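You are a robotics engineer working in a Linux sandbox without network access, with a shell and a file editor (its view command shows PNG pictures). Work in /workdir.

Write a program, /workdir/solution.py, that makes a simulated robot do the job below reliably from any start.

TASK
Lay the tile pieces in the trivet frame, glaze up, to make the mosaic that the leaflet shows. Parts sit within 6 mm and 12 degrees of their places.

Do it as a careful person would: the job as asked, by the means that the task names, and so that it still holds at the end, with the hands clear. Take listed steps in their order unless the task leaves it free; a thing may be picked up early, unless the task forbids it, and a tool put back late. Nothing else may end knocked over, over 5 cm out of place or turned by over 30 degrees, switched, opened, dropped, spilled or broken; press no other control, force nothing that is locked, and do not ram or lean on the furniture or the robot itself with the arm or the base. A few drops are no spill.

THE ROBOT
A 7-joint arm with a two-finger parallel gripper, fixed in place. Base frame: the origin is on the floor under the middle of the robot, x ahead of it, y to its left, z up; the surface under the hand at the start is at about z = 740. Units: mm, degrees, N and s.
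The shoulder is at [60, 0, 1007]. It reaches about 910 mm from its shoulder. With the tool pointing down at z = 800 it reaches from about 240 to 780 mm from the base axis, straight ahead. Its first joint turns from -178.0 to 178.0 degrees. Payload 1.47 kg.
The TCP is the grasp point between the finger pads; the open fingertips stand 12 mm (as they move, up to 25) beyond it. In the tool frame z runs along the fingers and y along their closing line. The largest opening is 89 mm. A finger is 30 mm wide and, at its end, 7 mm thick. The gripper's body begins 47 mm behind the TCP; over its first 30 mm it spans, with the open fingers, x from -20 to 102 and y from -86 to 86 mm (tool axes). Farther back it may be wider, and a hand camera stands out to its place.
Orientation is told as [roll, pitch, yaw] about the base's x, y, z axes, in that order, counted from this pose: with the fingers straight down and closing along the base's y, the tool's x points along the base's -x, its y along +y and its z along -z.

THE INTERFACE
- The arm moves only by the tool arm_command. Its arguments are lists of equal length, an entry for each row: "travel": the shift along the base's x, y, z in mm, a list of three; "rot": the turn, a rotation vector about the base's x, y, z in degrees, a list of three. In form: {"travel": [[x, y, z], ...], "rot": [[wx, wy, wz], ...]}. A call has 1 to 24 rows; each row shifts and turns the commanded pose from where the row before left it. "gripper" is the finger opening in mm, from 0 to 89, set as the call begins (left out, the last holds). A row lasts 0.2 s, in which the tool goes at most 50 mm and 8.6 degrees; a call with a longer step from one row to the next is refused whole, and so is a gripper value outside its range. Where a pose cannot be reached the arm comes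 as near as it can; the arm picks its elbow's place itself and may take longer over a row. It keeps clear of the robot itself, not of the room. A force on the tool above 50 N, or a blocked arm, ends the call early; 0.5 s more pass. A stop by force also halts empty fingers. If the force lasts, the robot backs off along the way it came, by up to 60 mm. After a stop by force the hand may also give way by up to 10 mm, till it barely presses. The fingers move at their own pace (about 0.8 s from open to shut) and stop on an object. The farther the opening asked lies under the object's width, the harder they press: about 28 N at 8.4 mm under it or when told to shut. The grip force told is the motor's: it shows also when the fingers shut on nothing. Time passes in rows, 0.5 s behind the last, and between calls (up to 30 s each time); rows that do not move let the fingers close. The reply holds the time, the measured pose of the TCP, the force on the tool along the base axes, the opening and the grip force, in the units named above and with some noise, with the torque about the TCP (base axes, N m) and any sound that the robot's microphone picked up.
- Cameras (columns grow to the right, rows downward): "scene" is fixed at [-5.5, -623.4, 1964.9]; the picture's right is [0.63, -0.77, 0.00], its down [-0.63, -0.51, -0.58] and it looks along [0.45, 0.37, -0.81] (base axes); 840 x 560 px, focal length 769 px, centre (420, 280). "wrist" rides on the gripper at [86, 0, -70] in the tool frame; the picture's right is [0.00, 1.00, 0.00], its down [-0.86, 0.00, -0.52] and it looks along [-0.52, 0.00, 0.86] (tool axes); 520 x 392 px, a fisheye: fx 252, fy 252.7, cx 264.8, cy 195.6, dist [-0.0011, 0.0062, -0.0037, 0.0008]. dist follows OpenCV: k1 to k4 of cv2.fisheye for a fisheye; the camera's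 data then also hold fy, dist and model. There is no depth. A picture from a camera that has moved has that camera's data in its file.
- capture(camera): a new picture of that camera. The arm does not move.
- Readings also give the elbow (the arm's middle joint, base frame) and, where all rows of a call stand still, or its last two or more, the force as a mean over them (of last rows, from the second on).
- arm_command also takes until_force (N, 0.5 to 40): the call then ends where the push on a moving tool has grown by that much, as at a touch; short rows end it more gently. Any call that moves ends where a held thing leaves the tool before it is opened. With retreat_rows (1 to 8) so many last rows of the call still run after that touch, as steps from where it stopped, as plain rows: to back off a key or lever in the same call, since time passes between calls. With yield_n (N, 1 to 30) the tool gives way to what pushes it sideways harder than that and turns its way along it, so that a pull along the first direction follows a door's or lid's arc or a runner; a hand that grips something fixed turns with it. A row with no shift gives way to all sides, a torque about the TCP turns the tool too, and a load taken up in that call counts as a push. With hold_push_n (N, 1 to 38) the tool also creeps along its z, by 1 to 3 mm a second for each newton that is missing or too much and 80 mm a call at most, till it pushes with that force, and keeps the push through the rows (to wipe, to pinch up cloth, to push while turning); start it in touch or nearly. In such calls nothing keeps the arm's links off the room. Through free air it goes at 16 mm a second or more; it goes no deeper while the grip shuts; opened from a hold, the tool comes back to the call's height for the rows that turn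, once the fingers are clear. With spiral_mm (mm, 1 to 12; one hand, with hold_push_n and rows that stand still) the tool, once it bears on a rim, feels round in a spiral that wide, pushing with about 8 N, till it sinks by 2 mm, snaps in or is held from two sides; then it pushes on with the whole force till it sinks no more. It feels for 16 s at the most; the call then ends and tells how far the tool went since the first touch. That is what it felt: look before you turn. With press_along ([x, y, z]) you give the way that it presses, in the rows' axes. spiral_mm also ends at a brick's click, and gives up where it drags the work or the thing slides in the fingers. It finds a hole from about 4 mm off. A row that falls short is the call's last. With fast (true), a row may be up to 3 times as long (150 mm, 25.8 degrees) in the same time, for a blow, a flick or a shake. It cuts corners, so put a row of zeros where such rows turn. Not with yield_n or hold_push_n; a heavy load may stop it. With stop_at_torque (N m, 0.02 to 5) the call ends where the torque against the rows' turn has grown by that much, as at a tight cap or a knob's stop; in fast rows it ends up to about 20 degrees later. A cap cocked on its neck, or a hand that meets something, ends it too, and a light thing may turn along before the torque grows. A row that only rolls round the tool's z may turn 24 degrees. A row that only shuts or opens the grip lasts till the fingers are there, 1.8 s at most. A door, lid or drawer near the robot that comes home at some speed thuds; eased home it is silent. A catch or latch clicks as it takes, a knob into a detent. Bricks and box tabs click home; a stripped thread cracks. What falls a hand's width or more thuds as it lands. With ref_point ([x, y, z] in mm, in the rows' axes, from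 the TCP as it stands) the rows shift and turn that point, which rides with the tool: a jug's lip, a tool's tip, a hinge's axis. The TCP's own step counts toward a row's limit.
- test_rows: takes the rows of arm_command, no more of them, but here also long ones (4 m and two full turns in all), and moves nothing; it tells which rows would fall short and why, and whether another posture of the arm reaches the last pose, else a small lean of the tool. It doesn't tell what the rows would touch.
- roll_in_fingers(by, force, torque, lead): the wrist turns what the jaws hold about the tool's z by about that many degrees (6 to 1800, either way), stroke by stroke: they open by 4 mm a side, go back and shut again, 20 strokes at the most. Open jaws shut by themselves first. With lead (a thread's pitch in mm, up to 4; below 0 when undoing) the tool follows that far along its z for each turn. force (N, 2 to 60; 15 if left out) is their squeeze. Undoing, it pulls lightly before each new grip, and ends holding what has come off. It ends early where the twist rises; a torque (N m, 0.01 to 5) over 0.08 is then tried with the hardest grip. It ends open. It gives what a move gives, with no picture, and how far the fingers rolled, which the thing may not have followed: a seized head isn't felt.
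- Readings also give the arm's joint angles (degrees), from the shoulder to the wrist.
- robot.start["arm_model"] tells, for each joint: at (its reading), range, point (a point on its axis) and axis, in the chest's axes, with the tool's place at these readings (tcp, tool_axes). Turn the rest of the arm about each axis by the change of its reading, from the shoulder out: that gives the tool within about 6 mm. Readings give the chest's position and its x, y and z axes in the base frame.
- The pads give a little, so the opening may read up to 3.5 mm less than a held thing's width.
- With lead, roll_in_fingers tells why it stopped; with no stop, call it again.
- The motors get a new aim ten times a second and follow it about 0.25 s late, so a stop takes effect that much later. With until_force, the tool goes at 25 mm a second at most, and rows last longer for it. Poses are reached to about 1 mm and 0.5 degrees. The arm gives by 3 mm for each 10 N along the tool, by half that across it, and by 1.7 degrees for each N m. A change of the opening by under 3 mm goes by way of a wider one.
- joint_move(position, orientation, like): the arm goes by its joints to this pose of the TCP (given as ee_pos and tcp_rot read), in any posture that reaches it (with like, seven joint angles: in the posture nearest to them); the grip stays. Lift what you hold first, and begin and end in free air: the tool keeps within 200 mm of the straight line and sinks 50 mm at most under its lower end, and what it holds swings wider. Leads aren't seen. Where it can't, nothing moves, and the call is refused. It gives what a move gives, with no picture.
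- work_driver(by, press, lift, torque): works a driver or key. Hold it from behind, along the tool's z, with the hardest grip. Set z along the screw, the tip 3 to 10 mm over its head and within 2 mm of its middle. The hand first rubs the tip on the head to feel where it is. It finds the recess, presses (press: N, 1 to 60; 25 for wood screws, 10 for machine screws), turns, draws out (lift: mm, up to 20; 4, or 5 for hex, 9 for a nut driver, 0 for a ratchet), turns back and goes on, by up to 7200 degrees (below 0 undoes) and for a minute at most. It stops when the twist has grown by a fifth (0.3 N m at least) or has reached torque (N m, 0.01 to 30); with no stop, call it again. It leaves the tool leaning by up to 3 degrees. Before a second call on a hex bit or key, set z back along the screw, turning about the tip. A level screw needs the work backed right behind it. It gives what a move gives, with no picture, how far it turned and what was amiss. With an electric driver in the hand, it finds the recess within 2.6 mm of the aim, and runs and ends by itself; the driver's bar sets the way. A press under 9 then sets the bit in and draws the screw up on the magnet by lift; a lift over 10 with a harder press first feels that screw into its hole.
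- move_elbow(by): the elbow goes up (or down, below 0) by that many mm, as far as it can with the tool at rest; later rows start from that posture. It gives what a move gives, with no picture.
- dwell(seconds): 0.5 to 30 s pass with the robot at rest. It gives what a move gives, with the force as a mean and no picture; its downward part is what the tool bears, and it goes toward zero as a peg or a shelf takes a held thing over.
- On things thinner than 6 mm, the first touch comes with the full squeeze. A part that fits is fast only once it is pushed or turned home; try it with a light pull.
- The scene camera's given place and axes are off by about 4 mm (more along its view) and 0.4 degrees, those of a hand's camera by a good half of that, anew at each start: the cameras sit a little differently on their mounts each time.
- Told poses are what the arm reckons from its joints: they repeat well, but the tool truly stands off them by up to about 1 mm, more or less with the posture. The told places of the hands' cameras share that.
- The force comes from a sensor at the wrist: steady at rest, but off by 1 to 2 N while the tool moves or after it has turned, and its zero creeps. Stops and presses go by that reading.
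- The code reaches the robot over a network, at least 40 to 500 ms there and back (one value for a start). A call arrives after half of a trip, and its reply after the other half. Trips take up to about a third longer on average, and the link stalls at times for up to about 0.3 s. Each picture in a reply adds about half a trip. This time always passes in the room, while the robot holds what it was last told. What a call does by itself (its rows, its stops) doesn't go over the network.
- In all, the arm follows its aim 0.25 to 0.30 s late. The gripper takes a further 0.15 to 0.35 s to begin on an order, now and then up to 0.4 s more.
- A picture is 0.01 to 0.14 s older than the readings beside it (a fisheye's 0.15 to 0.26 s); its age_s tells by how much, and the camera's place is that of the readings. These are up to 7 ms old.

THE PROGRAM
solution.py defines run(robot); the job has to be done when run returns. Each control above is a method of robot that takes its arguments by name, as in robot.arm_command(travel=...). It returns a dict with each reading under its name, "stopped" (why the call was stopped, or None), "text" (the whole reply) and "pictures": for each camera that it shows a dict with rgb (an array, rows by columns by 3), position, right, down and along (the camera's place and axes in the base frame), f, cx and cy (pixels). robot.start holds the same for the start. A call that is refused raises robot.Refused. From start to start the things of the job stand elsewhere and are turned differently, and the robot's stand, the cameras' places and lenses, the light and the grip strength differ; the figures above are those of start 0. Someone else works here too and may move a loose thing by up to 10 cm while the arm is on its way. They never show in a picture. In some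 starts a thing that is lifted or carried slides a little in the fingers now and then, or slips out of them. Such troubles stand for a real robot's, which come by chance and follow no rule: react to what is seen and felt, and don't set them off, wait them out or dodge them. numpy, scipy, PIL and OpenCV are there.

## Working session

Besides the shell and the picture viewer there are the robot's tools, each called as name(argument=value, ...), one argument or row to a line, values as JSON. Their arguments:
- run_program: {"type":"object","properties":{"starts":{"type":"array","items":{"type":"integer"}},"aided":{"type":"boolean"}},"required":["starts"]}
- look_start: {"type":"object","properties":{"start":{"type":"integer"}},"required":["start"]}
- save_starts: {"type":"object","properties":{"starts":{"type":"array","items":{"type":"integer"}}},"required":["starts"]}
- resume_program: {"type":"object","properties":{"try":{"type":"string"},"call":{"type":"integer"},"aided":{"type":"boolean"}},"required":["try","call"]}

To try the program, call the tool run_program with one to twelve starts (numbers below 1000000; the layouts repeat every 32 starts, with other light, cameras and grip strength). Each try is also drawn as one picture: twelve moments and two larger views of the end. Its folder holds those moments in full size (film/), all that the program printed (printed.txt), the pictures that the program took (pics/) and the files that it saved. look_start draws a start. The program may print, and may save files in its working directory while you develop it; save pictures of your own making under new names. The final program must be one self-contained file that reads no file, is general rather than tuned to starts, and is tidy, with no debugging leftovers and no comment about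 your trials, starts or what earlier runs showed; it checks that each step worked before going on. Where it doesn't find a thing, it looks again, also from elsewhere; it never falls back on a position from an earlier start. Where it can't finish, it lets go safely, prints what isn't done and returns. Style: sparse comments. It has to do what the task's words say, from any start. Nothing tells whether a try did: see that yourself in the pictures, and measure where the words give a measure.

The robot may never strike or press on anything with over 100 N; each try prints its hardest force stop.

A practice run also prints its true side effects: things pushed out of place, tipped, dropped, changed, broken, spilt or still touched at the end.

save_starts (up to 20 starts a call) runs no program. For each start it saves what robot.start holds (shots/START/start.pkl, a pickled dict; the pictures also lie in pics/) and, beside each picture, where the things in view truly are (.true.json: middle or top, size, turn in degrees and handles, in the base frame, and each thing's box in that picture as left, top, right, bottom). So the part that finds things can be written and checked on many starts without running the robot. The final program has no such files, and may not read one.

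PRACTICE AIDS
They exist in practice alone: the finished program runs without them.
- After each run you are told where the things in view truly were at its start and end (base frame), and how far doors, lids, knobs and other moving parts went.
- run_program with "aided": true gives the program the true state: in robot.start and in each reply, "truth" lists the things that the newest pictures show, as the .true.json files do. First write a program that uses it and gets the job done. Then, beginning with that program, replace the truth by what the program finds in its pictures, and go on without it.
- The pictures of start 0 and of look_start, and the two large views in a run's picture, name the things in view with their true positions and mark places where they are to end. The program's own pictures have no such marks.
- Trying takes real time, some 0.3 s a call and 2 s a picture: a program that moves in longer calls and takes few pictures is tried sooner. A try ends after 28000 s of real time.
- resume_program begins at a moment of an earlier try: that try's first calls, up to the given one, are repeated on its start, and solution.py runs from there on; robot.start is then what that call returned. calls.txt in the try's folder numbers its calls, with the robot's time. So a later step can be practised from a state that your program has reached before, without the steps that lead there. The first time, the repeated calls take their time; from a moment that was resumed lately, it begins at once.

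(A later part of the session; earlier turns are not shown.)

View /workdir/out/a.png

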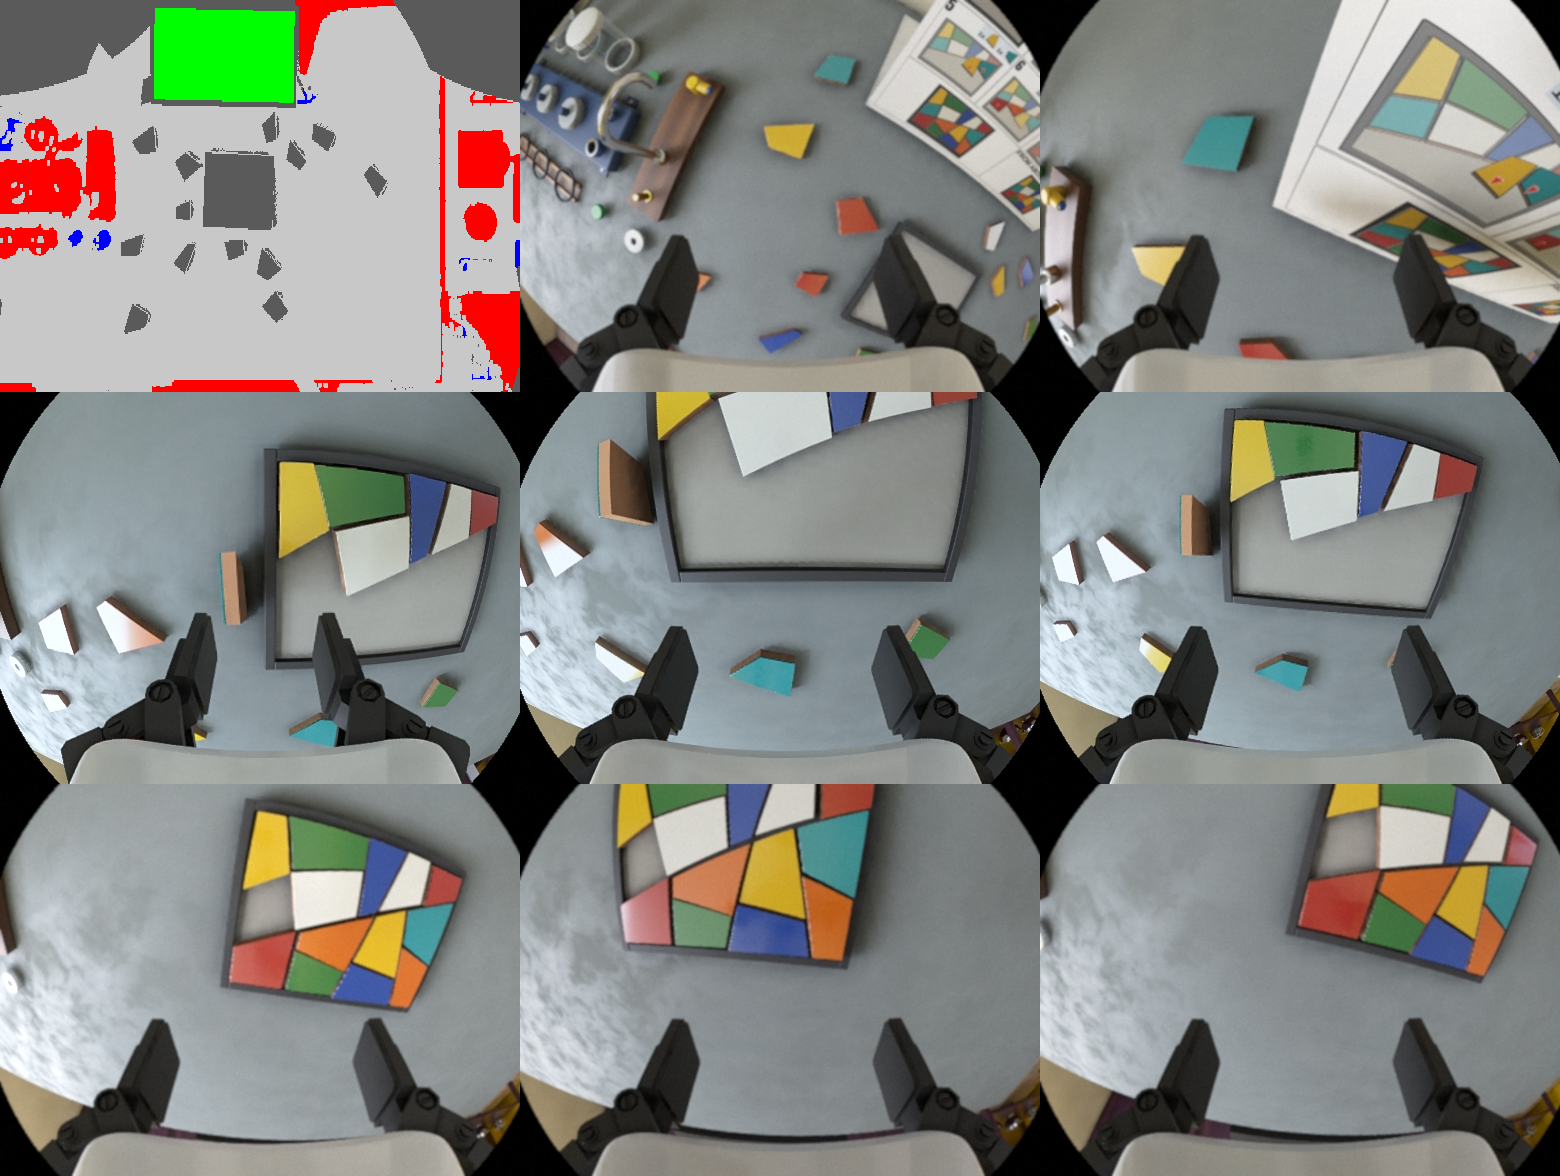

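```bash
cd /workdir && ls dev && wc -l dev/p*.py && cat dev/p6_plan.py
```

```text
base.py
bundle.py
calcheck.py
cam.py
ed.py
gen_mosaic.py
hooks.py
leaf.py
lib.py
lint.py
p0_head.py
p0_mosaic.py
p1_geom.py
p2_arm.py
p3_view.py
p4_fit.py
p5_find.py
p6_plan.py
p7_job.py
shape.py
stats.py
t1.py
t2.py
t3.py
t4.py
t5.py
t_survey.py
trial.py
   13 dev/p0_head.py
   16 dev/p0_mosaic.py
  159 dev/p1_geom.py
   76 dev/p2_arm.py
   63 dev/p3_view.py
  215 dev/p4_fit.py
  196 dev/p5_find.py
  258 dev/p6_plan.py
  686 dev/p7_job.py
 1682 total
# ---------------------------------------------------------------- reach and clearance

def wrist_of(stances):
    fingers = tool_axes(stances[:, 3], stances[:, 4])[..., 2]
    top = stances[:, :3] - WRIST_BACK * fingers
    out = top - SHOULDER
    return top, top - WRIST_SIDE * unit(out - (out * fingers).sum(1, keepdims=True) * fingers)


def in_reach(stances, slack=0.0):
    span = np.linalg.norm(wrist_of(stances)[1] - SHOULDER, axis=1)
    roll = azimuth(stances) - stances[:, 3]
    return (span < STRETCH + slack) & (span > FOLD) & (np.abs(roll) < ROLL_LIMIT + 2 * slack)


def unwound(stances):
    """The same stances, with the headings that the wrist's range calls for."""
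    stances = np.array(stances, float)
    stances[..., 3] = azimuth(stances) - wrap(azimuth(stances) - stances[..., 3])
    return stances


def on_tool(stances, points):
    axes = tool_axes(stances[:, 3], stances[:, 4])
    return stances[:, None, :3] + points @ np.swapaxes(axes, 1, 2)


def finger_points(openings, pattern):
    """Rows of x, distance outside the pad and height over the tip, as points on both fingers."""
    w = np.asarray(openings, float)[:, None]
    x, outside, back = np.array(pattern, float).T[:3]
    return np.concatenate([np.stack(np.broadcast_arrays(x, side * (w / 2 + outside),
                                                        tip_depth(w) - back), -1)
                           for side in (-1, 1)], 1)


TIPS = [(x, y, back) for x in np.linspace(-PAD, PAD, 7)
        for y, back in ((0, 0), (7, 0), (0, 12), (10, 12))]
FINGER_BALLS = np.array([(8, 4, 8, 8), (-8, 4, 8, 8), (7, 8, 26, 11), (-7, 8, 26, 11),
                         (0, 17, 45, 17), (0, 25, 61, 17)], float)
BODY_BALLS = np.array([(0, 45, -88, 25), (0, -45, -88, 25), (0, 20, -78, 34), (0, -20, -78, 34),
                       (0, 16, -118, 42), (0, -16, -118, 42), (-48, 0, -130, 25), (0, 0, -165, 48),
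                       (0, 0, -205, 48), (92, 0, -80, 33), (62, 0, -118, 18)], float)


class Room:
    """What the hand keeps clear of: the leaflet and the other things on the table."""

    def __init__(self, table):
        self.table = table
        self.leaflet = None
        self.others = np.zeros(CELLS.shape[:2], bool)
        self.bare = np.ones(CELLS.shape[:2], bool)
        self.tall = 190.0
        self.levels = []

    def chart(self, views, frame, known):
        foot = find_leaflet(views, frame, self.table)
        if foot is not None:
            up = LEAFLET_HEIGHT * direction(90.0 - LEAFLET_LEAN)
            section = np.array([(0, 0), (up[0] + 60, 0), (up[0] + 60, up[1]), up])
            upright = foot @ step_pose(np.array([0, 0, 0, 90.0, 0, 0]))
            self.leaflet = Prism(upright, section, -LEAFLET_WIDTH / 2, LEAFLET_WIDTH / 2)
            known = known + [Prism(upright, section, -LEAFLET_WIDTH / 2, LEAFLET_WIDTH / 2, 8.0)]
        layers = top_view(views, self.table, known)
        value = layers.max(-1)
        saturation = 1.0 - layers.min(-1) / np.maximum(value, 0.05)
        edge = np.nan_to_num(np.hypot(*np.gradient(value, axis=(1, 2)))) / value
        odd = np.maximum.reduce([saturation / 0.2, 0.55 / np.maximum(value, 0.05), edge / 0.1])
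        odd = middle_layer(odd)
        self.bare = np.nan_to_num(odd, nan=2.0) < 1.0
        self.others = np.nan_to_num(odd) > 1.0
        if foot is None:
            self.others |= (np.nan_to_num(middle_layer(value)) > 1.3) & (
                CELLS[..., 0] > frame.pose[0, 3])
        self.forget(known)

    def forget(self, solids):
        """Takes known things out of the map; what is left counts as tall unless it is small."""
        block = np.ones((3, 3), np.uint8)
        gap = np.min([solid.gap(at_height(CELLS, self.table)) for solid in solids], axis=0)
        mask = (self.others & (gap > 6.0)).astype(np.uint8)
        mask = np.where(gap > 20.0, mask, cv2.morphologyEx(mask, cv2.MORPH_OPEN, block))
        _, labels, stats, _ = cv2.connectedComponentsWithStats(
            cv2.morphologyEx(mask, cv2.MORPH_CLOSE, block))
        shadow = np.bincount(labels[gap > 24.0], minlength=len(stats)) == 0
        extent = stats[:, 2:4].max(1) * GRID * ((stats[:, 4] > 10) & ~shadow)
        extent[0] = 0
        self.others = extent[labels] > 0
        self.levels = [cv2.distanceTransform((extent[labels] <= size).astype(np.uint8),
                                             cv2.DIST_L2, 5) * GRID for size in (0, 75)]

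    def blocks(self, xy):
        return bool(self.others[np.linalg.norm(CELLS - xy, axis=-1) < 25.0].any())

    def clearance(self, stances, openings, load=np.zeros((0, 3))):
        """The least distance of the hand, its load and the wrist from them, for each stance."""
        count = len(stances)
        fixed = np.vstack([BODY_BALLS[:, :3], load])
        local = np.concatenate([finger_points(np.broadcast_to(openings, count), FINGER_BALLS),
                                np.broadcast_to(fixed, (count, *fixed.shape))], 1)
        top, wrist = wrist_of(stances)
        forearm = wrist + 90.0 * unit(SHOULDER + [0, 0, 100] - wrist)
        points = np.concatenate([on_tool(stances, local), np.stack([top, wrist, forearm], 1)], 1)
        radii = np.r_[FINGER_BALLS[:, 3], FINGER_BALLS[:, 3], BODY_BALLS[:, 3],
                      np.zeros(len(load)), 52, 58, 55]
        height = points[..., 2] - self.table
        gap = np.where(radii > 12, height, 200.0)
        if self.leaflet is not None:
            gap = np.minimum(gap, self.leaflet.gap(points))
        cell = np.rint((points[..., :2] - CELLS[0, 0]) / GRID).astype(int)
        cell = np.clip(cell, 0, np.array(CELLS.shape[:2]) - 1)
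        for distance, tall in zip(self.levels, (40.0, self.tall)):
            aside = np.minimum(distance[cell[..., 0], cell[..., 1]], 500.0)
            gap = np.minimum(gap, np.hypot(aside, np.maximum(height - tall, 0.0)))
        return (gap - radii).min(1)

    def route(self, start, goal, opening, height, load=np.zeros((0, 3))):
        """Stances that lead from start to goal, crossing the table no lower than height."""
        ends = self.clearance(np.array([start, goal]), opening, load).min()
        best = (-np.inf, None)
        for extra, radius in ((0, 900), (0, 620), (0, 520), (60, 520), (0, 430), (170, 480)):
            a, b = (raised(s, max(height + extra - s[2], 0.0)) for s in (start, goal))
            inner = []
            for s in (a, b):
                out = s[:2] - SHOULDER[:2]
                pulled = SHOULDER[:2] + unit(out) * min(np.linalg.norm(out), radius)
                inner.append(np.r_[pulled, max(s[2], height + extra), s[3:]])
            way = [raised(start, max(height - start[2], 0.0)), *inner,
                   raised(goal, max(height - goal[2], 0.0)), goal]
            way = [s for s, last in zip(way, [start] + way) if np.abs(s - last).max() > 0.5]
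            way = way or [goal]
            path = np.vstack([between(p, q, 15.0) for p, q in zip([start] + way, way)])
            worst = self.clearance(path, opening, load).min() - 100 * (~in_reach(path, 4.0)).any()
            if worst >= min(ends - 1.0, 15.0):
                return way
            best = max(best, (worst, way), key=lambda option: option[0])
        return best[1] if best[0] > min(ends - 1.0, 3.0) else None


def finger_room(stances, openings, solids):
    """The least distance of the fingertips from the solids, for each stance."""
    points = on_tool(stances, finger_points(np.broadcast_to(openings, len(stances)), TIPS))
    gap = np.full(len(stances), 50.0)
    for solid in solids:
        near = solid.gap(stances[:, :3]) < 110.0
        if near.any():
            gap[near] = np.minimum(gap[near], solid.gap(points[near]).min(1))
    return gap


# ---------------------------------------------------------------- grips

def pad_span(tilt, depth):
    """Middle and half length of the part of a leaning pad that lies well on a piece's side."""
    cos, sin = direction(max(abs(tilt), 0.01))
    ahead = min((depth - 3.2) * cos / sin, 2 * PAD * cos)
    behind = (depth - 3.2) * sin / cos
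    return np.sign(tilt) * (-PAD * cos + (ahead - behind) / 2), (ahead + behind) / 2


def pinch(outline, heading, half):
    """The best way for two pads of that half length to close on the outline, or None.

    Returns its flaw, the pads' middle along and across the heading, the width between them and
    the width that they pass. A corner that faces a side lying flat on the other pad is flawless.
    """
    turned = outline @ direction(np.array([heading, heading + 90.0])).T
    sides = normals_of(turned)
    xs, middles = np.arange(-48.0, 48.5), np.arange(-26.0, 27.0)
    across = np.where(np.abs(sides[:, 1]) < 1e-6, 1e-6, sides[:, 1])
    y = ((sides * turned).sum(1) - xs[:, None] * sides[:, 0]) / across
    faces = np.where(across > 0, y, 99).min(1), -np.where(across < 0, y, -99).max(1)
    offset = np.where(faces[0] + faces[1] > 0, np.abs(xs - middles[:, None]), 99.0)
    reach, passing, first, last, wedge = [], [], [], [], 0.0
    for face in faces:
        height = np.where(offset <= half, face, -99.0)
        touch = height > height.max(1, keepdims=True) - 0.1
        reach.append(height.max(1))
        passing.append(np.where(offset <= half + 5, face, -99.0).max(1))
        first.append(np.where(touch, xs, 99).min(1))
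        last.append(np.where(touch, xs, -99).max(1))
        slope = np.degrees(np.arctan(np.abs(np.gradient(face))))[height.argmax(1)]
        wedge = np.maximum(wedge, slope * (np.abs(first[-1] - middles) > half - 2))
    width, centre = reach[0] + reach[1], (reach[0] - reach[1]) / 2
    nest = np.maximum(np.minimum(first[0] - first[1], last[1] - last[0]),
                      np.minimum(first[1] - first[0], last[0] - last[1]))
    skew = np.maximum(np.maximum(first[0] - last[1], first[1] - last[0]), 0.0)
    skew = np.degrees(np.arctan2(skew, np.abs(width)))
    flaw = np.where(nest >= 2, np.maximum(7.0 - nest, 0.0), 9.0 + (skew + wedge) / 3)
    flaw += 0.12 * np.abs(middles) + 99 * ((np.maximum(skew, wedge) > 28) | (width < 20))
    k = flaw.argmin()
    passed = 2 * max(passing[0][k] - centre[k], passing[1][k] + centre[k])
    return (flaw[k], middles[k], centre[k], width[k], passed) if flaw[k] < 99 else None


Grip = namedtuple("Grip", "stance width opening fine grips index")


class Grips:
    """Ways to hold a piece, as stances in its own axes, for pairs of tilt and depth."""

    def __init__(self, piece, settings, any_way):
        headings = bearing(normals_of(piece.outline)) + 90.0
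        headings = np.r_[headings, headings + 180.0, np.arange(0.0, 360.0, 10.0)[:36 * any_way]]
        rows = []
        for tilt, depth in settings:
            middle, half = pad_span(tilt, depth)
            cos, sin = direction(tilt)
            for heading in headings:
                found = pinch(piece.outline, heading, half)
                if found is None or found[4] > MAX_OPENING - 8:
                    continue
                flaw, along, across, width, passed = found
                tip = tip_depth(width - 2.0)
                xy = ((along - middle - tip * sin) * direction(heading)
                      + across * direction(heading + 90.0))
                z = tip * cos + PAD * abs(sin) - depth
                rows.append((*xy, z, heading, tilt, flaw, width, min(passed + 13, MAX_OPENING)))
        rows = np.array(rows)
        self.local, (self.flaw, self.width, self.opening) = rows[:, :5], rows[:, 5:].T

    def at(self, T):
        """The stances for a piece lying at T; on a sloping one, by the lower finger."""
        world = self.local.copy()
        world[:, :3] = apply(T, at_height(self.local[:, :2], 0.0))
        world[:, 3] += yaw_of(T)
        sag = np.abs(direction(world[:, 3] + 90.0) @ T[:2, 2]) * self.width / 2
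        world[:, 2] += self.local[:, 2] - sag
        return unwound(world)

    def blame(self, index):
        """Marks down a grip that failed, and those like it."""
        turn = np.abs(wrap(self.local[:, 3] - self.local[index, 3]))
        self.flaw = self.flaw + 5.0 * (turn < 15.0) + 3.0 * (np.arange(len(turn)) == index)


FINE = [(t, min(4.5 + abs(t) / 4.5, 7.8)) for t in (0, 5, 10, 15, 20, 25, 30, -5, -10, -15, -20)]
ROUGH = [(0, 3.8), (12, 6.0)] + [(t, 8.0 + abs(t) / 50.0)
                                 for t in (0, 12, 20, 28, 34, 40, 45, 50, -12, -22)]
HOVER, CARRY = 50.0, 30.0


def stance_cost(room, stances, openings, solids, lift):
    """What speaks against each stance, to be entered from straight above; inf rules it out."""
    cost = np.full(len(stances), np.inf)
    ok = in_reach(stances) & in_reach(raised(stances, lift))
    if ok.any():
        s, w = stances[ok], np.broadcast_to(openings, len(stances))[ok]
        body = np.minimum(room.clearance(s, w), room.clearance(raised(s, lift), w))
        tips = finger_room(s, w, solids)
        roll = np.abs(azimuth(s) - s[:, 3])
        cost[ok] = np.where((body > 5.0) & (tips > 0.5),
                            0.3 * np.maximum(20.0 - body, 0) + 1.5 * np.maximum(4.0 - tips, 0)
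                            + 0.15 * np.maximum(roll - 135.0, 0) + 0.004 * roll, np.inf)
    return cost
```

```bash
cd /workdir && sed -n 1,420p dev/p7_job.py
```

```text
# ---------------------------------------------------------------- the job

SURVEY = [(490, 400, 6), (650, 300, 28), (680, 0, 28), (650, -330, 28), (490, -420, 6),
          (470, -130, 6), (470, 130, 6)]
SECOND_SURVEY = [(400, 280, 0), (570, 220, 14), (700, 150, 32), (700, -170, 32), (600, -470, 28),
                 (570, -230, 14), (400, -300, 0), (400, 0, 0)]
NO_LOAD = np.zeros((0, 3))
LEEWAY, TRIES = 4.2, 24
SLIDES = [(0, 0, 0), (2.5, 0, 0), (0, 0, 20), (0, 0, -20)] + [
    (0.25 * pitch, side * pitch, 0) for pitch in (4, 9, 15, 23) for side in (-1, 1)]


class Trouble(Exception):
    """A step did not work."""


def unless(stopped):
    if stopped:
        raise Trouble(stopped)


class Scene:
    """Where the frame and the pieces are, and the moves that it takes to see them."""

    def __init__(self, robot):
        self.arm, self.frame, self.room = Arm(robot), Frame(), Room(TABLE)
        self.pieces = [Piece(*entry) for entry in MOSAIC]
        self.unsure = set(self.pieces)

    @property
    def table(self):
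        return self.room.table

    def laid(self, but=None):
        return [p for p in self.pieces if p.seat is not None and p is not but]

    def solids(self, but=None, grow=0.0):
        return [p.solid(p.pose, grow) for p in self.pieces if p.pose is not None and p is not but]

    def travel(self, goal, opening=None, load=NO_LOAD, rest=2):
        here = self.arm.stance
        options = {} if opening is None else {"gripper": float(opening)}
        height = here[2] if len(load) else self.table + 70.0
        way = self.room.route(here, goal, max(self.arm.opening, opening or 0.0), height, load)
        if way is None:
            raise Trouble("there is no clear way")
        unless(self.arm.go(*way, mm=28.0 if len(load) else 40.0, rest=rest, **options))
        if rest and np.abs(self.arm.stance - goal).max() > 6.0:
            raise Trouble("the arm fell short")

    def view_of(self, point, distance, rolls=(), sides=(0.0,), unlike=None):
        """A picture of the point from that far, from well apart of the view unlike, if any."""
        rolls = rolls or (azimuth(self.arm.stance) - self.arm.stance[3], 0, 45, -45, 90, -90)
        inward = -at_height(direction(azimuth(point)), 0.0)
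        options = [(25 * k + tilt + 0.3 * pull, side, *stance(point + pull * inward, roll, tilt))
                   for k, roll in enumerate(rolls) for tilt in range(0, 50, 8)
                   for pull in (0, 30, 60, 90) for side in sides]
        cost, side, stances = np.split(np.array(options), [1, 2], axis=1)
        aim = LENS + distance * np.array([-0.33, 0.0, 0.945]) + side * [0, 1, 0]
        stances[:, :3] -= on_tool(stances, aim[:, None])[:, 0] - stances[:, :3]
        stances[:, 2] = np.maximum(stances[:, 2], self.table + 70.0)
        eyes = on_tool(stances, LENS[None])[:, 0]
        cost = cost[:, 0] + 0.05 * np.linalg.norm(eyes - self.frame.pose[:3, 3], axis=1)
        if unlike is not None:
            a, b = eyes - point, unlike.camera[:3, 3] - point
            parallax = np.linalg.norm(a[:, :2] / a[:, 2:] - b[:2] / b[2], axis=1)
            cost += 300.0 * np.maximum(0.6 - parallax, 0.0)
        cost[~in_reach(stances) | (self.room.clearance(stances, MAX_OPENING) < 14.0)] = np.inf
        if not np.isfinite(cost.min()):
            raise Trouble("there is no place to look from")
        self.travel(stances[cost.argmin()], MAX_OPENING)
        return self.arm.look()

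    def two_views(self, point, distance, first=None):
        side = 0.36 * distance if first is None else 0.52 * distance
        first = first or self.view_of(point, distance, sides=(-side, side))
        return [first, self.view_of(point, distance, sides=(-side, side), unlike=first)]

    def survey(self, spots):
        self.arm.raise_elbow()
        views = []
        for x, y, tilt in spots if self.arm.stance[1] > 0 else spots[-3::-1] + spots[:-3:-1]:
            goal = stance((x, y, self.table + 220.0), 0.0, tilt)
            way = self.room.route(self.arm.stance, goal, MAX_OPENING, goal[2])
            if way and not self.arm.go(*way, rest=2, gripper=MAX_OPENING):
                views.append(self.arm.look())
        return views

    def bare_spots(self, near, radius, but=None):
        """Points of the table with that much free room round them, the nearest first."""
        free = cv2.distanceTransform(self.room.bare.astype(np.uint8), cv2.DIST_L2, 5) * GRID
        spots = CELLS[::5, ::5][free[::5, ::5] > radius]
        spots = spots[np.abs(np.linalg.norm(spots - SHOULDER[:2], axis=1) - 500.0) < 130.0]
        for solid in [self.frame.solid()] + self.solids(but):
            spots = spots[solid.gap(at_height(spots, self.table + 5.0)) > radius]
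        if len(spots):
            stances = np.array([stance((*xy, self.table + 25.0), 0.0, 0.0) for xy in spots])
            spots = spots[self.room.clearance(stances, 60.0) > 12.0]
        return spots[np.argsort(np.linalg.norm(spots - near, axis=1))]

    def feel_table(self):
        for xy in self.bare_spots(self.frame.pose[:2, 3], 35.0)[:16:8]:
            start = stance((*xy, self.table + tip_depth(0.0) + 7.0), 0.0, 0.0)
            self.travel(raised(start, 45.0), 0.0, rest=0)
            touched = (not self.arm.go(start, mm=5.0, until_force=7.0)
                       and self.arm.rise(-13.0, mm=0.8, until_force=3.0))
            height = self.arm.pose[2, 3] - tip_depth(self.arm.opening)
            log('touch', height, self.arm.state['ft_force'])  #DEV
            self.arm.rise(50.0)
            if touched and abs(height - self.table) < 4.0:
                self.room.table = height
                return

    def frame_marks(self, view, T, reach, hidden=(), but=None):
        """Marks of the frame and the pieces in it, as those of one body at T."""
        laid = self.laid(but)
        marks = self.frame.marks(view, T, reach, [p.solid(T @ p.seat) for p in laid] + [*hidden])
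        for piece in laid:
            marks += piece.marks(view, T @ piece.seat, reach, "laid", hidden)
            marks[-1].points = apply(piece.seat, marks[-1].points)
        return marks

    def move_frame(self, pose):
        self.frame.pose = pose
        for piece in self.laid():
            piece.pose = pose @ piece.seat

    def find_frame(self, views):
        def marks_at(T, reach):
            return [m for view in views for m in self.frame_marks(view, T, reach)]

        guesses = frame_guesses(views, self.table)
        guesses += [T @ flat_pose(0, 0, 0, 180) for T in guesses if self.laid()]
        fits = [Fit(marks_at, vote(marks_at, T, 6.0, 3.0, 1.0), FLAT, (4, 3, 2)) for T in guesses]
        fits = [fit for fit in fits if fit.score > 0.35 and fit.hits > 30]
        if fits:
            self.move_frame(best_fit(fits).pose)
        return bool(fits)

    def track_frame(self, view, hidden=(), but=None):
        def marks_at(T, reach):
            return self.frame_marks(view, T, reach, hidden, but)

        guess = levelled(self.frame.pose, self.table)
        fit = Fit(marks_at, vote(marks_at, guess, 2.5, 0.8, 2.0), (3, 3, 0.5, 0, 0, 1), (3, 2))
        log('  frame', fit.score, fit.tried, (inv(self.frame.pose) @ fit.pose)[:2, 3], fit.pose[2, 3] - self.table, apart(self.frame.pose, fit.pose)[1])  #DEV
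        if fit.score > 0.55:
            self.move_frame(fit.pose)
        return fit.score > 0.55

    def align(self, views, hidden=(), but=None):
        """Tracks the frame through the pictures and makes them agree on it."""
        found = [(view, self.frame.pose) for view in views if self.track_frame(view, hidden, but)]
        for view, pose in found:
            view.told = self.frame.pose @ inv(pose) @ view.told
        return bool(found)

    def refind_frame(self):
        if not (self.find_frame(self.two_views(self.frame.pose[:3, 3], 270.0))
                or self.find_frame(self.survey(SURVEY))):
            raise Trouble("the frame is not in sight")
        self.room.forget([self.frame.solid(5.0)])

    def get_bearings(self):
        self.arm.mount[:] = np.eye(4)
        views = self.survey(SURVEY)
        if not self.find_frame(views):
            views += self.survey(SECOND_SURVEY)
            if not self.find_frame(views):
                raise Trouble("the frame is not in sight")
        self.spot(views)
        self.room.chart(views, self.frame, [self.frame.solid(5.0)] + self.solids(grow=4.0))
        self.feel_table()
        middle = self.frame.pose[:3, 3] + [0.0, 0.0, RIM]
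        close = [self.view_of(middle, distance, rolls) for distance, rolls in (
            (160.0, (-110, -85, -60, -30)), (200.0, (0, 20, -20)), (160.0, (110, 85, 60, 30)))]
        self.frame.pose = levelled(self.frame.pose, self.table)
        score = min(calibrate(views + close, self.frame, self.arm.mount)[len(views):])
        log('calib', score, self.frame.pose[:3, 3], yaw_of(self.frame.pose))  #DEV
        if score < 0.5:
            raise Trouble("the frame could not be measured")
        self.unsure = set(self.pieces)
        self.spot(views + close)
        log('missing', [p.name for p in self.unsure])  #DEV

    def in_frame(self, pose, margin=0.0):
        return self.frame.solid(margin).gap(at_height(pose[:2, 3], self.table + 5.0)) < 0.0

    def state_at(self, pose):
        sunk = pose[2, 3] < self.table + FLOOR + 1.8 * THICK
        return "laid" if sunk and self.in_frame(pose) else "loose"

    def accept(self, piece, pose):
        """Notes a measured pose; the piece counts as laid if that is flat at its place."""
        seat = inv(self.frame.pose) @ pose
        flat = np.abs(piece.corners(seat)[:, 2] - FLOOR - THICK).max() < 1.0
        piece.pose = pose
        piece.seat = seat if flat and mismatch(piece, seat, piece.place) < LEEWAY else None
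        self.unsure.discard(piece)
        if self.room.blocks(pose[:2, 3]):
            self.room.forget([piece.solid(levelled(pose, self.table + THICK), 4.0)])

    def doubt(self, piece):
        piece.seat = None
        self.unsure.add(piece)

    def is_twin(self, piece, pose):
        return any(p.colour == piece.colour and p is not piece and p not in self.unsure
                   and apart(p.pose, pose)[0] < 20.0 for p in self.pieces)

    def spot(self, views):
        """Looks on the table, in the pictures, for the pieces whose whereabouts are not sure."""
        colours = {p.colour for p in self.unsure}
        found = [(fit.distance / 1500.0 - fit.merit, piece, fit.pose)
                 for piece in self.pieces if piece.colour in colours and piece.seat is None
                 for view in views for fit in sightings(view, piece, self.table + THICK)]
        for _, piece, pose in sorted(found, key=lambda entry: entry[0]):
            if piece in self.unsure and not (self.in_frame(pose, 5.0) or self.is_twin(piece, pose)):
                self.accept(piece, pose)

    def review(self, view, but=None):
        """Notices loose pieces that no longer lie where they did."""
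        eye = view.camera[:3, 3]
        for piece in self.pieces:
            if piece.seat is None and piece.pose is not None and piece is not but:
                offset = piece.pose[:3, 3] - eye
                if np.linalg.norm(offset[:2]) < -1.3 * offset[2]:
                    seen, match = piece.shows(view, piece.pose)
                    if seen > 0.7 and match < 0.6 and not piece.fit([view], piece.pose).good:
                        self.unsure.add(piece)
                        log('  doubt', piece.name, seen, match)  #DEV
        self.spot([view])

    def on_floor(self, piece, views, around):
        """The best fit of the piece near that pose, lying flat on the frame's floor."""
        guess = levelled(around, self.frame.pose[2, 3] + FLOOR + THICK)
        fit = piece.fit(views, guess, FLAT, NEAR, "laid")
        if fit.score < 0.9:
            fit = best_fit([fit, piece.fit(views, guess, FLAT, WIDE, "laid")])
        return fit

    def update_seats(self, view, but):
        for piece in self.laid(but):
            if piece.shows(view, piece.pose)[0] > 0.95:
                fit = self.on_floor(piece, [view], piece.pose)
                if fit.score > 0.85 and mismatch(piece, fit.pose, piece.pose) > 1.0:
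                    log('  update', piece.name, fit.score, (inv(piece.pose) @ fit.pose)[:2, 3], yaw_of(inv(piece.pose) @ fit.pose))  #DEV
                    self.accept(piece, fit.pose)

    def lies_flat(self, piece, views, around):
        """Notes the piece's pose if the two pictures show it flat on the frame's floor."""
        flat = self.on_floor(piece, views, around)
        free = piece.fit(views, flat.pose, FREE, (), "laid")
        rise = piece.corners(free.pose)[:, 2].max() - flat.pose[2, 3]
        seat = inv(self.frame.pose) @ flat.pose  #DEV
        log('  seat', piece.name, flat.score, 'drift', seat[:2, 3] - (inv(self.frame.pose) @ around)[:2, 3], wrap(yaw_of(flat.pose) - yaw_of(around)), 'free', free.merit - flat.merit, rise, 'off', mismatch(piece, seat, piece.place))  #DEV
        if flat.good and flat.score > 0.8 and (rise < 2.8 or free.merit < flat.merit + 0.06):
            self.accept(piece, flat.pose)
            return True
        return False

    def examine(self, piece, around, distance, first=None):
        """Looks from two sides for the piece near that pose, however it lies."""
        self.doubt(piece)
        views = self.two_views(around[:3, 3], distance, first)
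        if self.in_frame(around, 10.0) and self.align(views, [piece.solid(around, 2.0)]):
            self.update_seats(views[1], piece)
            if self.lies_flat(piece, views, around):
                return True
        guesses = [(2.0, around, views[0])] + [
            (misfit, pose, view) for view in views
            for misfit, pose in likely_poses(view, piece, self.table + 2 * THICK, 3.5)]
        guesses = sorted((g for g in guesses if not self.is_twin(piece, g[1])), key=lambda g: g[0])
        fits = []
        for _, pose, view in guesses[:6]:
            fit = triangulate(piece, views, pose, view.camera[:3, 3], self.table, self.state_at)
            coloured = max(piece.shows(v, fit.pose)[1] for v in views) > 0.5
            if fit.good and coloured and not self.is_twin(piece, fit.pose):
                fits.append(fit)
                if fit.score > 0.88:
                    break
        log('  examine', len(guesses), [[b.score, *b.pose[:3, 3], slope_of(b.pose)] for b in fits])  #DEV
        if not fits:
            return False
        pose = best_fit(fits).pose
        for z in self.table + THICK + np.array([0.0, THICK, FLOOR, FLOOR + THICK]):
            if np.abs(piece.corners(pose)[:, 2] - z).max() < 2.4 and abs(pose[2, 3] - z) < 1.5:
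                pose = piece.fit(views, levelled(pose, z), FLAT, NEAR, self.state_at(pose)).pose
                break
        self.accept(piece, pose)
        return True

    def search(self, piece):
        if piece.pose is not None and self.examine(piece, piece.pose, 180.0):
            return
        for spots in (SURVEY, SECOND_SURVEY):
            views = self.survey(spots)
            self.spot(views)
            if piece not in self.unsure:
                return
            guesses = [guess for view in views
                       for guess in likely_poses(view, piece, self.table + 1.5 * THICK, 3.5)
                       if not self.is_twin(piece, guess[1]) and guess[1][0, 3] < 900.0]
            for _, pose in sorted(guesses, key=lambda guess: guess[0])[:2]:
                if self.examine(piece, pose, 160.0):
                    return
        raise Trouble("it is not in sight")

    def check(self):
        """Measures all laid pieces anew; those that may not sit right count as loose again."""
        self.arm.raise_elbow()
        views = self.two_views(self.frame.pose[:3, 3] + [0.0, 0.0, FLOOR + THICK], 190.0)
        if not self.align(views):
            self.refind_frame()
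        for piece in self.laid():
            if not self.lies_flat(piece, views, piece.pose):
                self.doubt(piece)


class Job(Scene):
    def __init__(self, robot):
        super().__init__(robot)
        self.fine = {p: Grips(p, FINE, False) for p in self.pieces}
        self.rough = {}
        self.grip = self.held = self.origin = None
        self.tries, self.slides, self.amiss = Counter(), Counter(), {}

    # ------------------------------------------------------------ choosing

    def pick_cost(self, piece, grips, pose):
        around = self.solids(piece) + self.frame.walls()
        cost = stance_cost(self.room, grips.at(pose), grips.opening, around, HOVER)
        return cost + grips.flaw + 0.2 * np.abs(grips.local[:, 4])

    def place_cost(self, piece):
        grips = self.fine[piece]
        stances = grips.at(self.frame.pose @ piece.place)
        around = [p.solid(p.pose) for p in self.laid(piece)]
        return (stance_cost(self.room, stances, grips.width + 8.0, [], CARRY)
                + 1.5 * (finger_room(stances, grips.width + 4.0, around) < 1.0))

    def choose_grip(self, piece):
        """A grip that serves in the frame as well, else one for setting the piece aside first."""
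        grips, placing = self.fine[piece], self.place_cost(piece)
        cost = self.pick_cost(piece, grips, piece.pose) + placing
        if slope_of(piece.pose) > 3.0:
            cost[:] = np.inf
        if cost.min() > (placing + grips.flaw + 0.2 * np.abs(grips.local[:, 4])).min() + 11.0:
            if piece not in self.rough:
                self.rough[piece] = Grips(piece, ROUGH, True)
            other = self.pick_cost(piece, self.rough[piece], piece.pose)
            if other.min() + 6.0 < cost.min():
                grips, cost = self.rough[piece], other
        if not np.isfinite(cost.min()):
            return None
        stances = grips.at(piece.pose)
        k = (cost + 0.004 * np.abs(stances[:, 3:] - self.arm.stance[3:]) @ [1.0, 5.0]).argmin()
        return Grip(stances[k], grips.width[k], grips.opening[k], grips is self.fine[piece], grips, k)

    def best_seat(self, piece, bumps=()):
        """Its place in the frame, eased away from close neighbours and from seats that failed."""
        steps = np.arange(-2.5, 2.6, 0.25)
        x, y, yaw = (a.ravel() for a in np.meshgrid(steps, steps, np.arange(-2.0, 2.1, 0.5)))
        ring = along_outline(piece.outline, 7.0)
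        points = (np.linalg.norm(ring, axis=1)[:, None] * direction(bearing(ring) + yaw[:, None])
                  + np.stack([x, y], 1)[:, None] + piece.place[:2, 3])
        cost = 0.1 * (x ** 2 + y ** 2 + yaw ** 2)
        cost += np.maximum(2.0 + (np.abs(points) - FRAME_IN).max((1, 2)), 0.0) ** 2
        for other in self.pieces:
            if other is not piece and apart(other.place, piece.place)[0] < 85.0:
                there = other.place if other.seat is None else levelled(other.seat, FLOOR + THICK)
                gap = other.solid(there).gap(at_height(points, FLOOR + THICK / 2)).min(1)
                wanted, weight = (3.2, 0.3) if other.seat is None else (2.4, 1.0)
                cost += weight * np.maximum(wanted - gap, 0.0) ** 2
        for seat in bumps:
            dx, dy = seat[:2, 3] - piece.place[:2, 3]
            cost += 20.0 * (np.hypot(x - dx, y - dy) < 1.1)
        k = cost.argmin()
        return piece.place @ flat_pose(x[k], y[k], 0.0, yaw[k])

    def release_height(self, piece, tool):
        """How far above its seat the piece is let go, so that the fingers touch nothing."""
        around = self.solids(piece) + self.frame.walls()
        lifts = np.arange(0.5, 9.1, 0.2)
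        stances = np.array([raised(stance_of(tool), dz) for dz in lifts])
        free = np.minimum(*(finger_room(stances, self.arm.opening + more, around)
                            for more in (0.0, 9.0))) > 0.9
        return lifts[free.argmax()] if free.any() else lifts[-1]

    def holding_at(self, piece, x, y, yaw, clear):
        """The stance, leaning as it does now, that holds the piece there, clear of the table."""
        now = self.arm.pose @ self.held
        tool = flat_pose(x, y, 0.0, yaw) @ inv(levelled(now, 0.0)) @ self.arm.pose
        low = np.vstack([self.load(piece), finger_points([self.arm.opening], TIPS)[0]])
        return raised(stance_of(tool), self.table + clear - apply(tool, low)[:, 2].min())

    def load(self, piece):
        return apply(self.held, at_height(piece.outline, -THICK))

    # ------------------------------------------------------------ handling

    def approach(self, piece, hover):
        """Hovers over the piece; tells whether it lies as thought, so that a grip can be had."""
        self.travel(raised(hover.stance, HOVER), hover.opening)
        view = self.arm.look()
        fit = piece.fit([view], piece.pose, FLAT, WIDE, self.state_at(piece.pose))
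        log('  hover', hover.stance, hover.width, hover.fine, hover.grips.flaw[hover.index], 'fit', fit.score, fit.good, apart(fit.pose, piece.pose))  #DEV
        self.review(view, piece)
        if not fit.good:
            hover.grips.blame(hover.index)
            self.doubt(piece)
            self.spot([view])
            return False
        piece.pose = fit.pose
        self.grip = self.choose_grip(piece)
        return self.grip is not None and np.abs(self.grip.stance - hover.stance).max() < 9.0

    def pick(self, piece):
        arm, grip = self.arm, self.grip
        stopped = (arm.go(raised(grip.stance, HOVER - 8.0), gripper=float(grip.opening))
```

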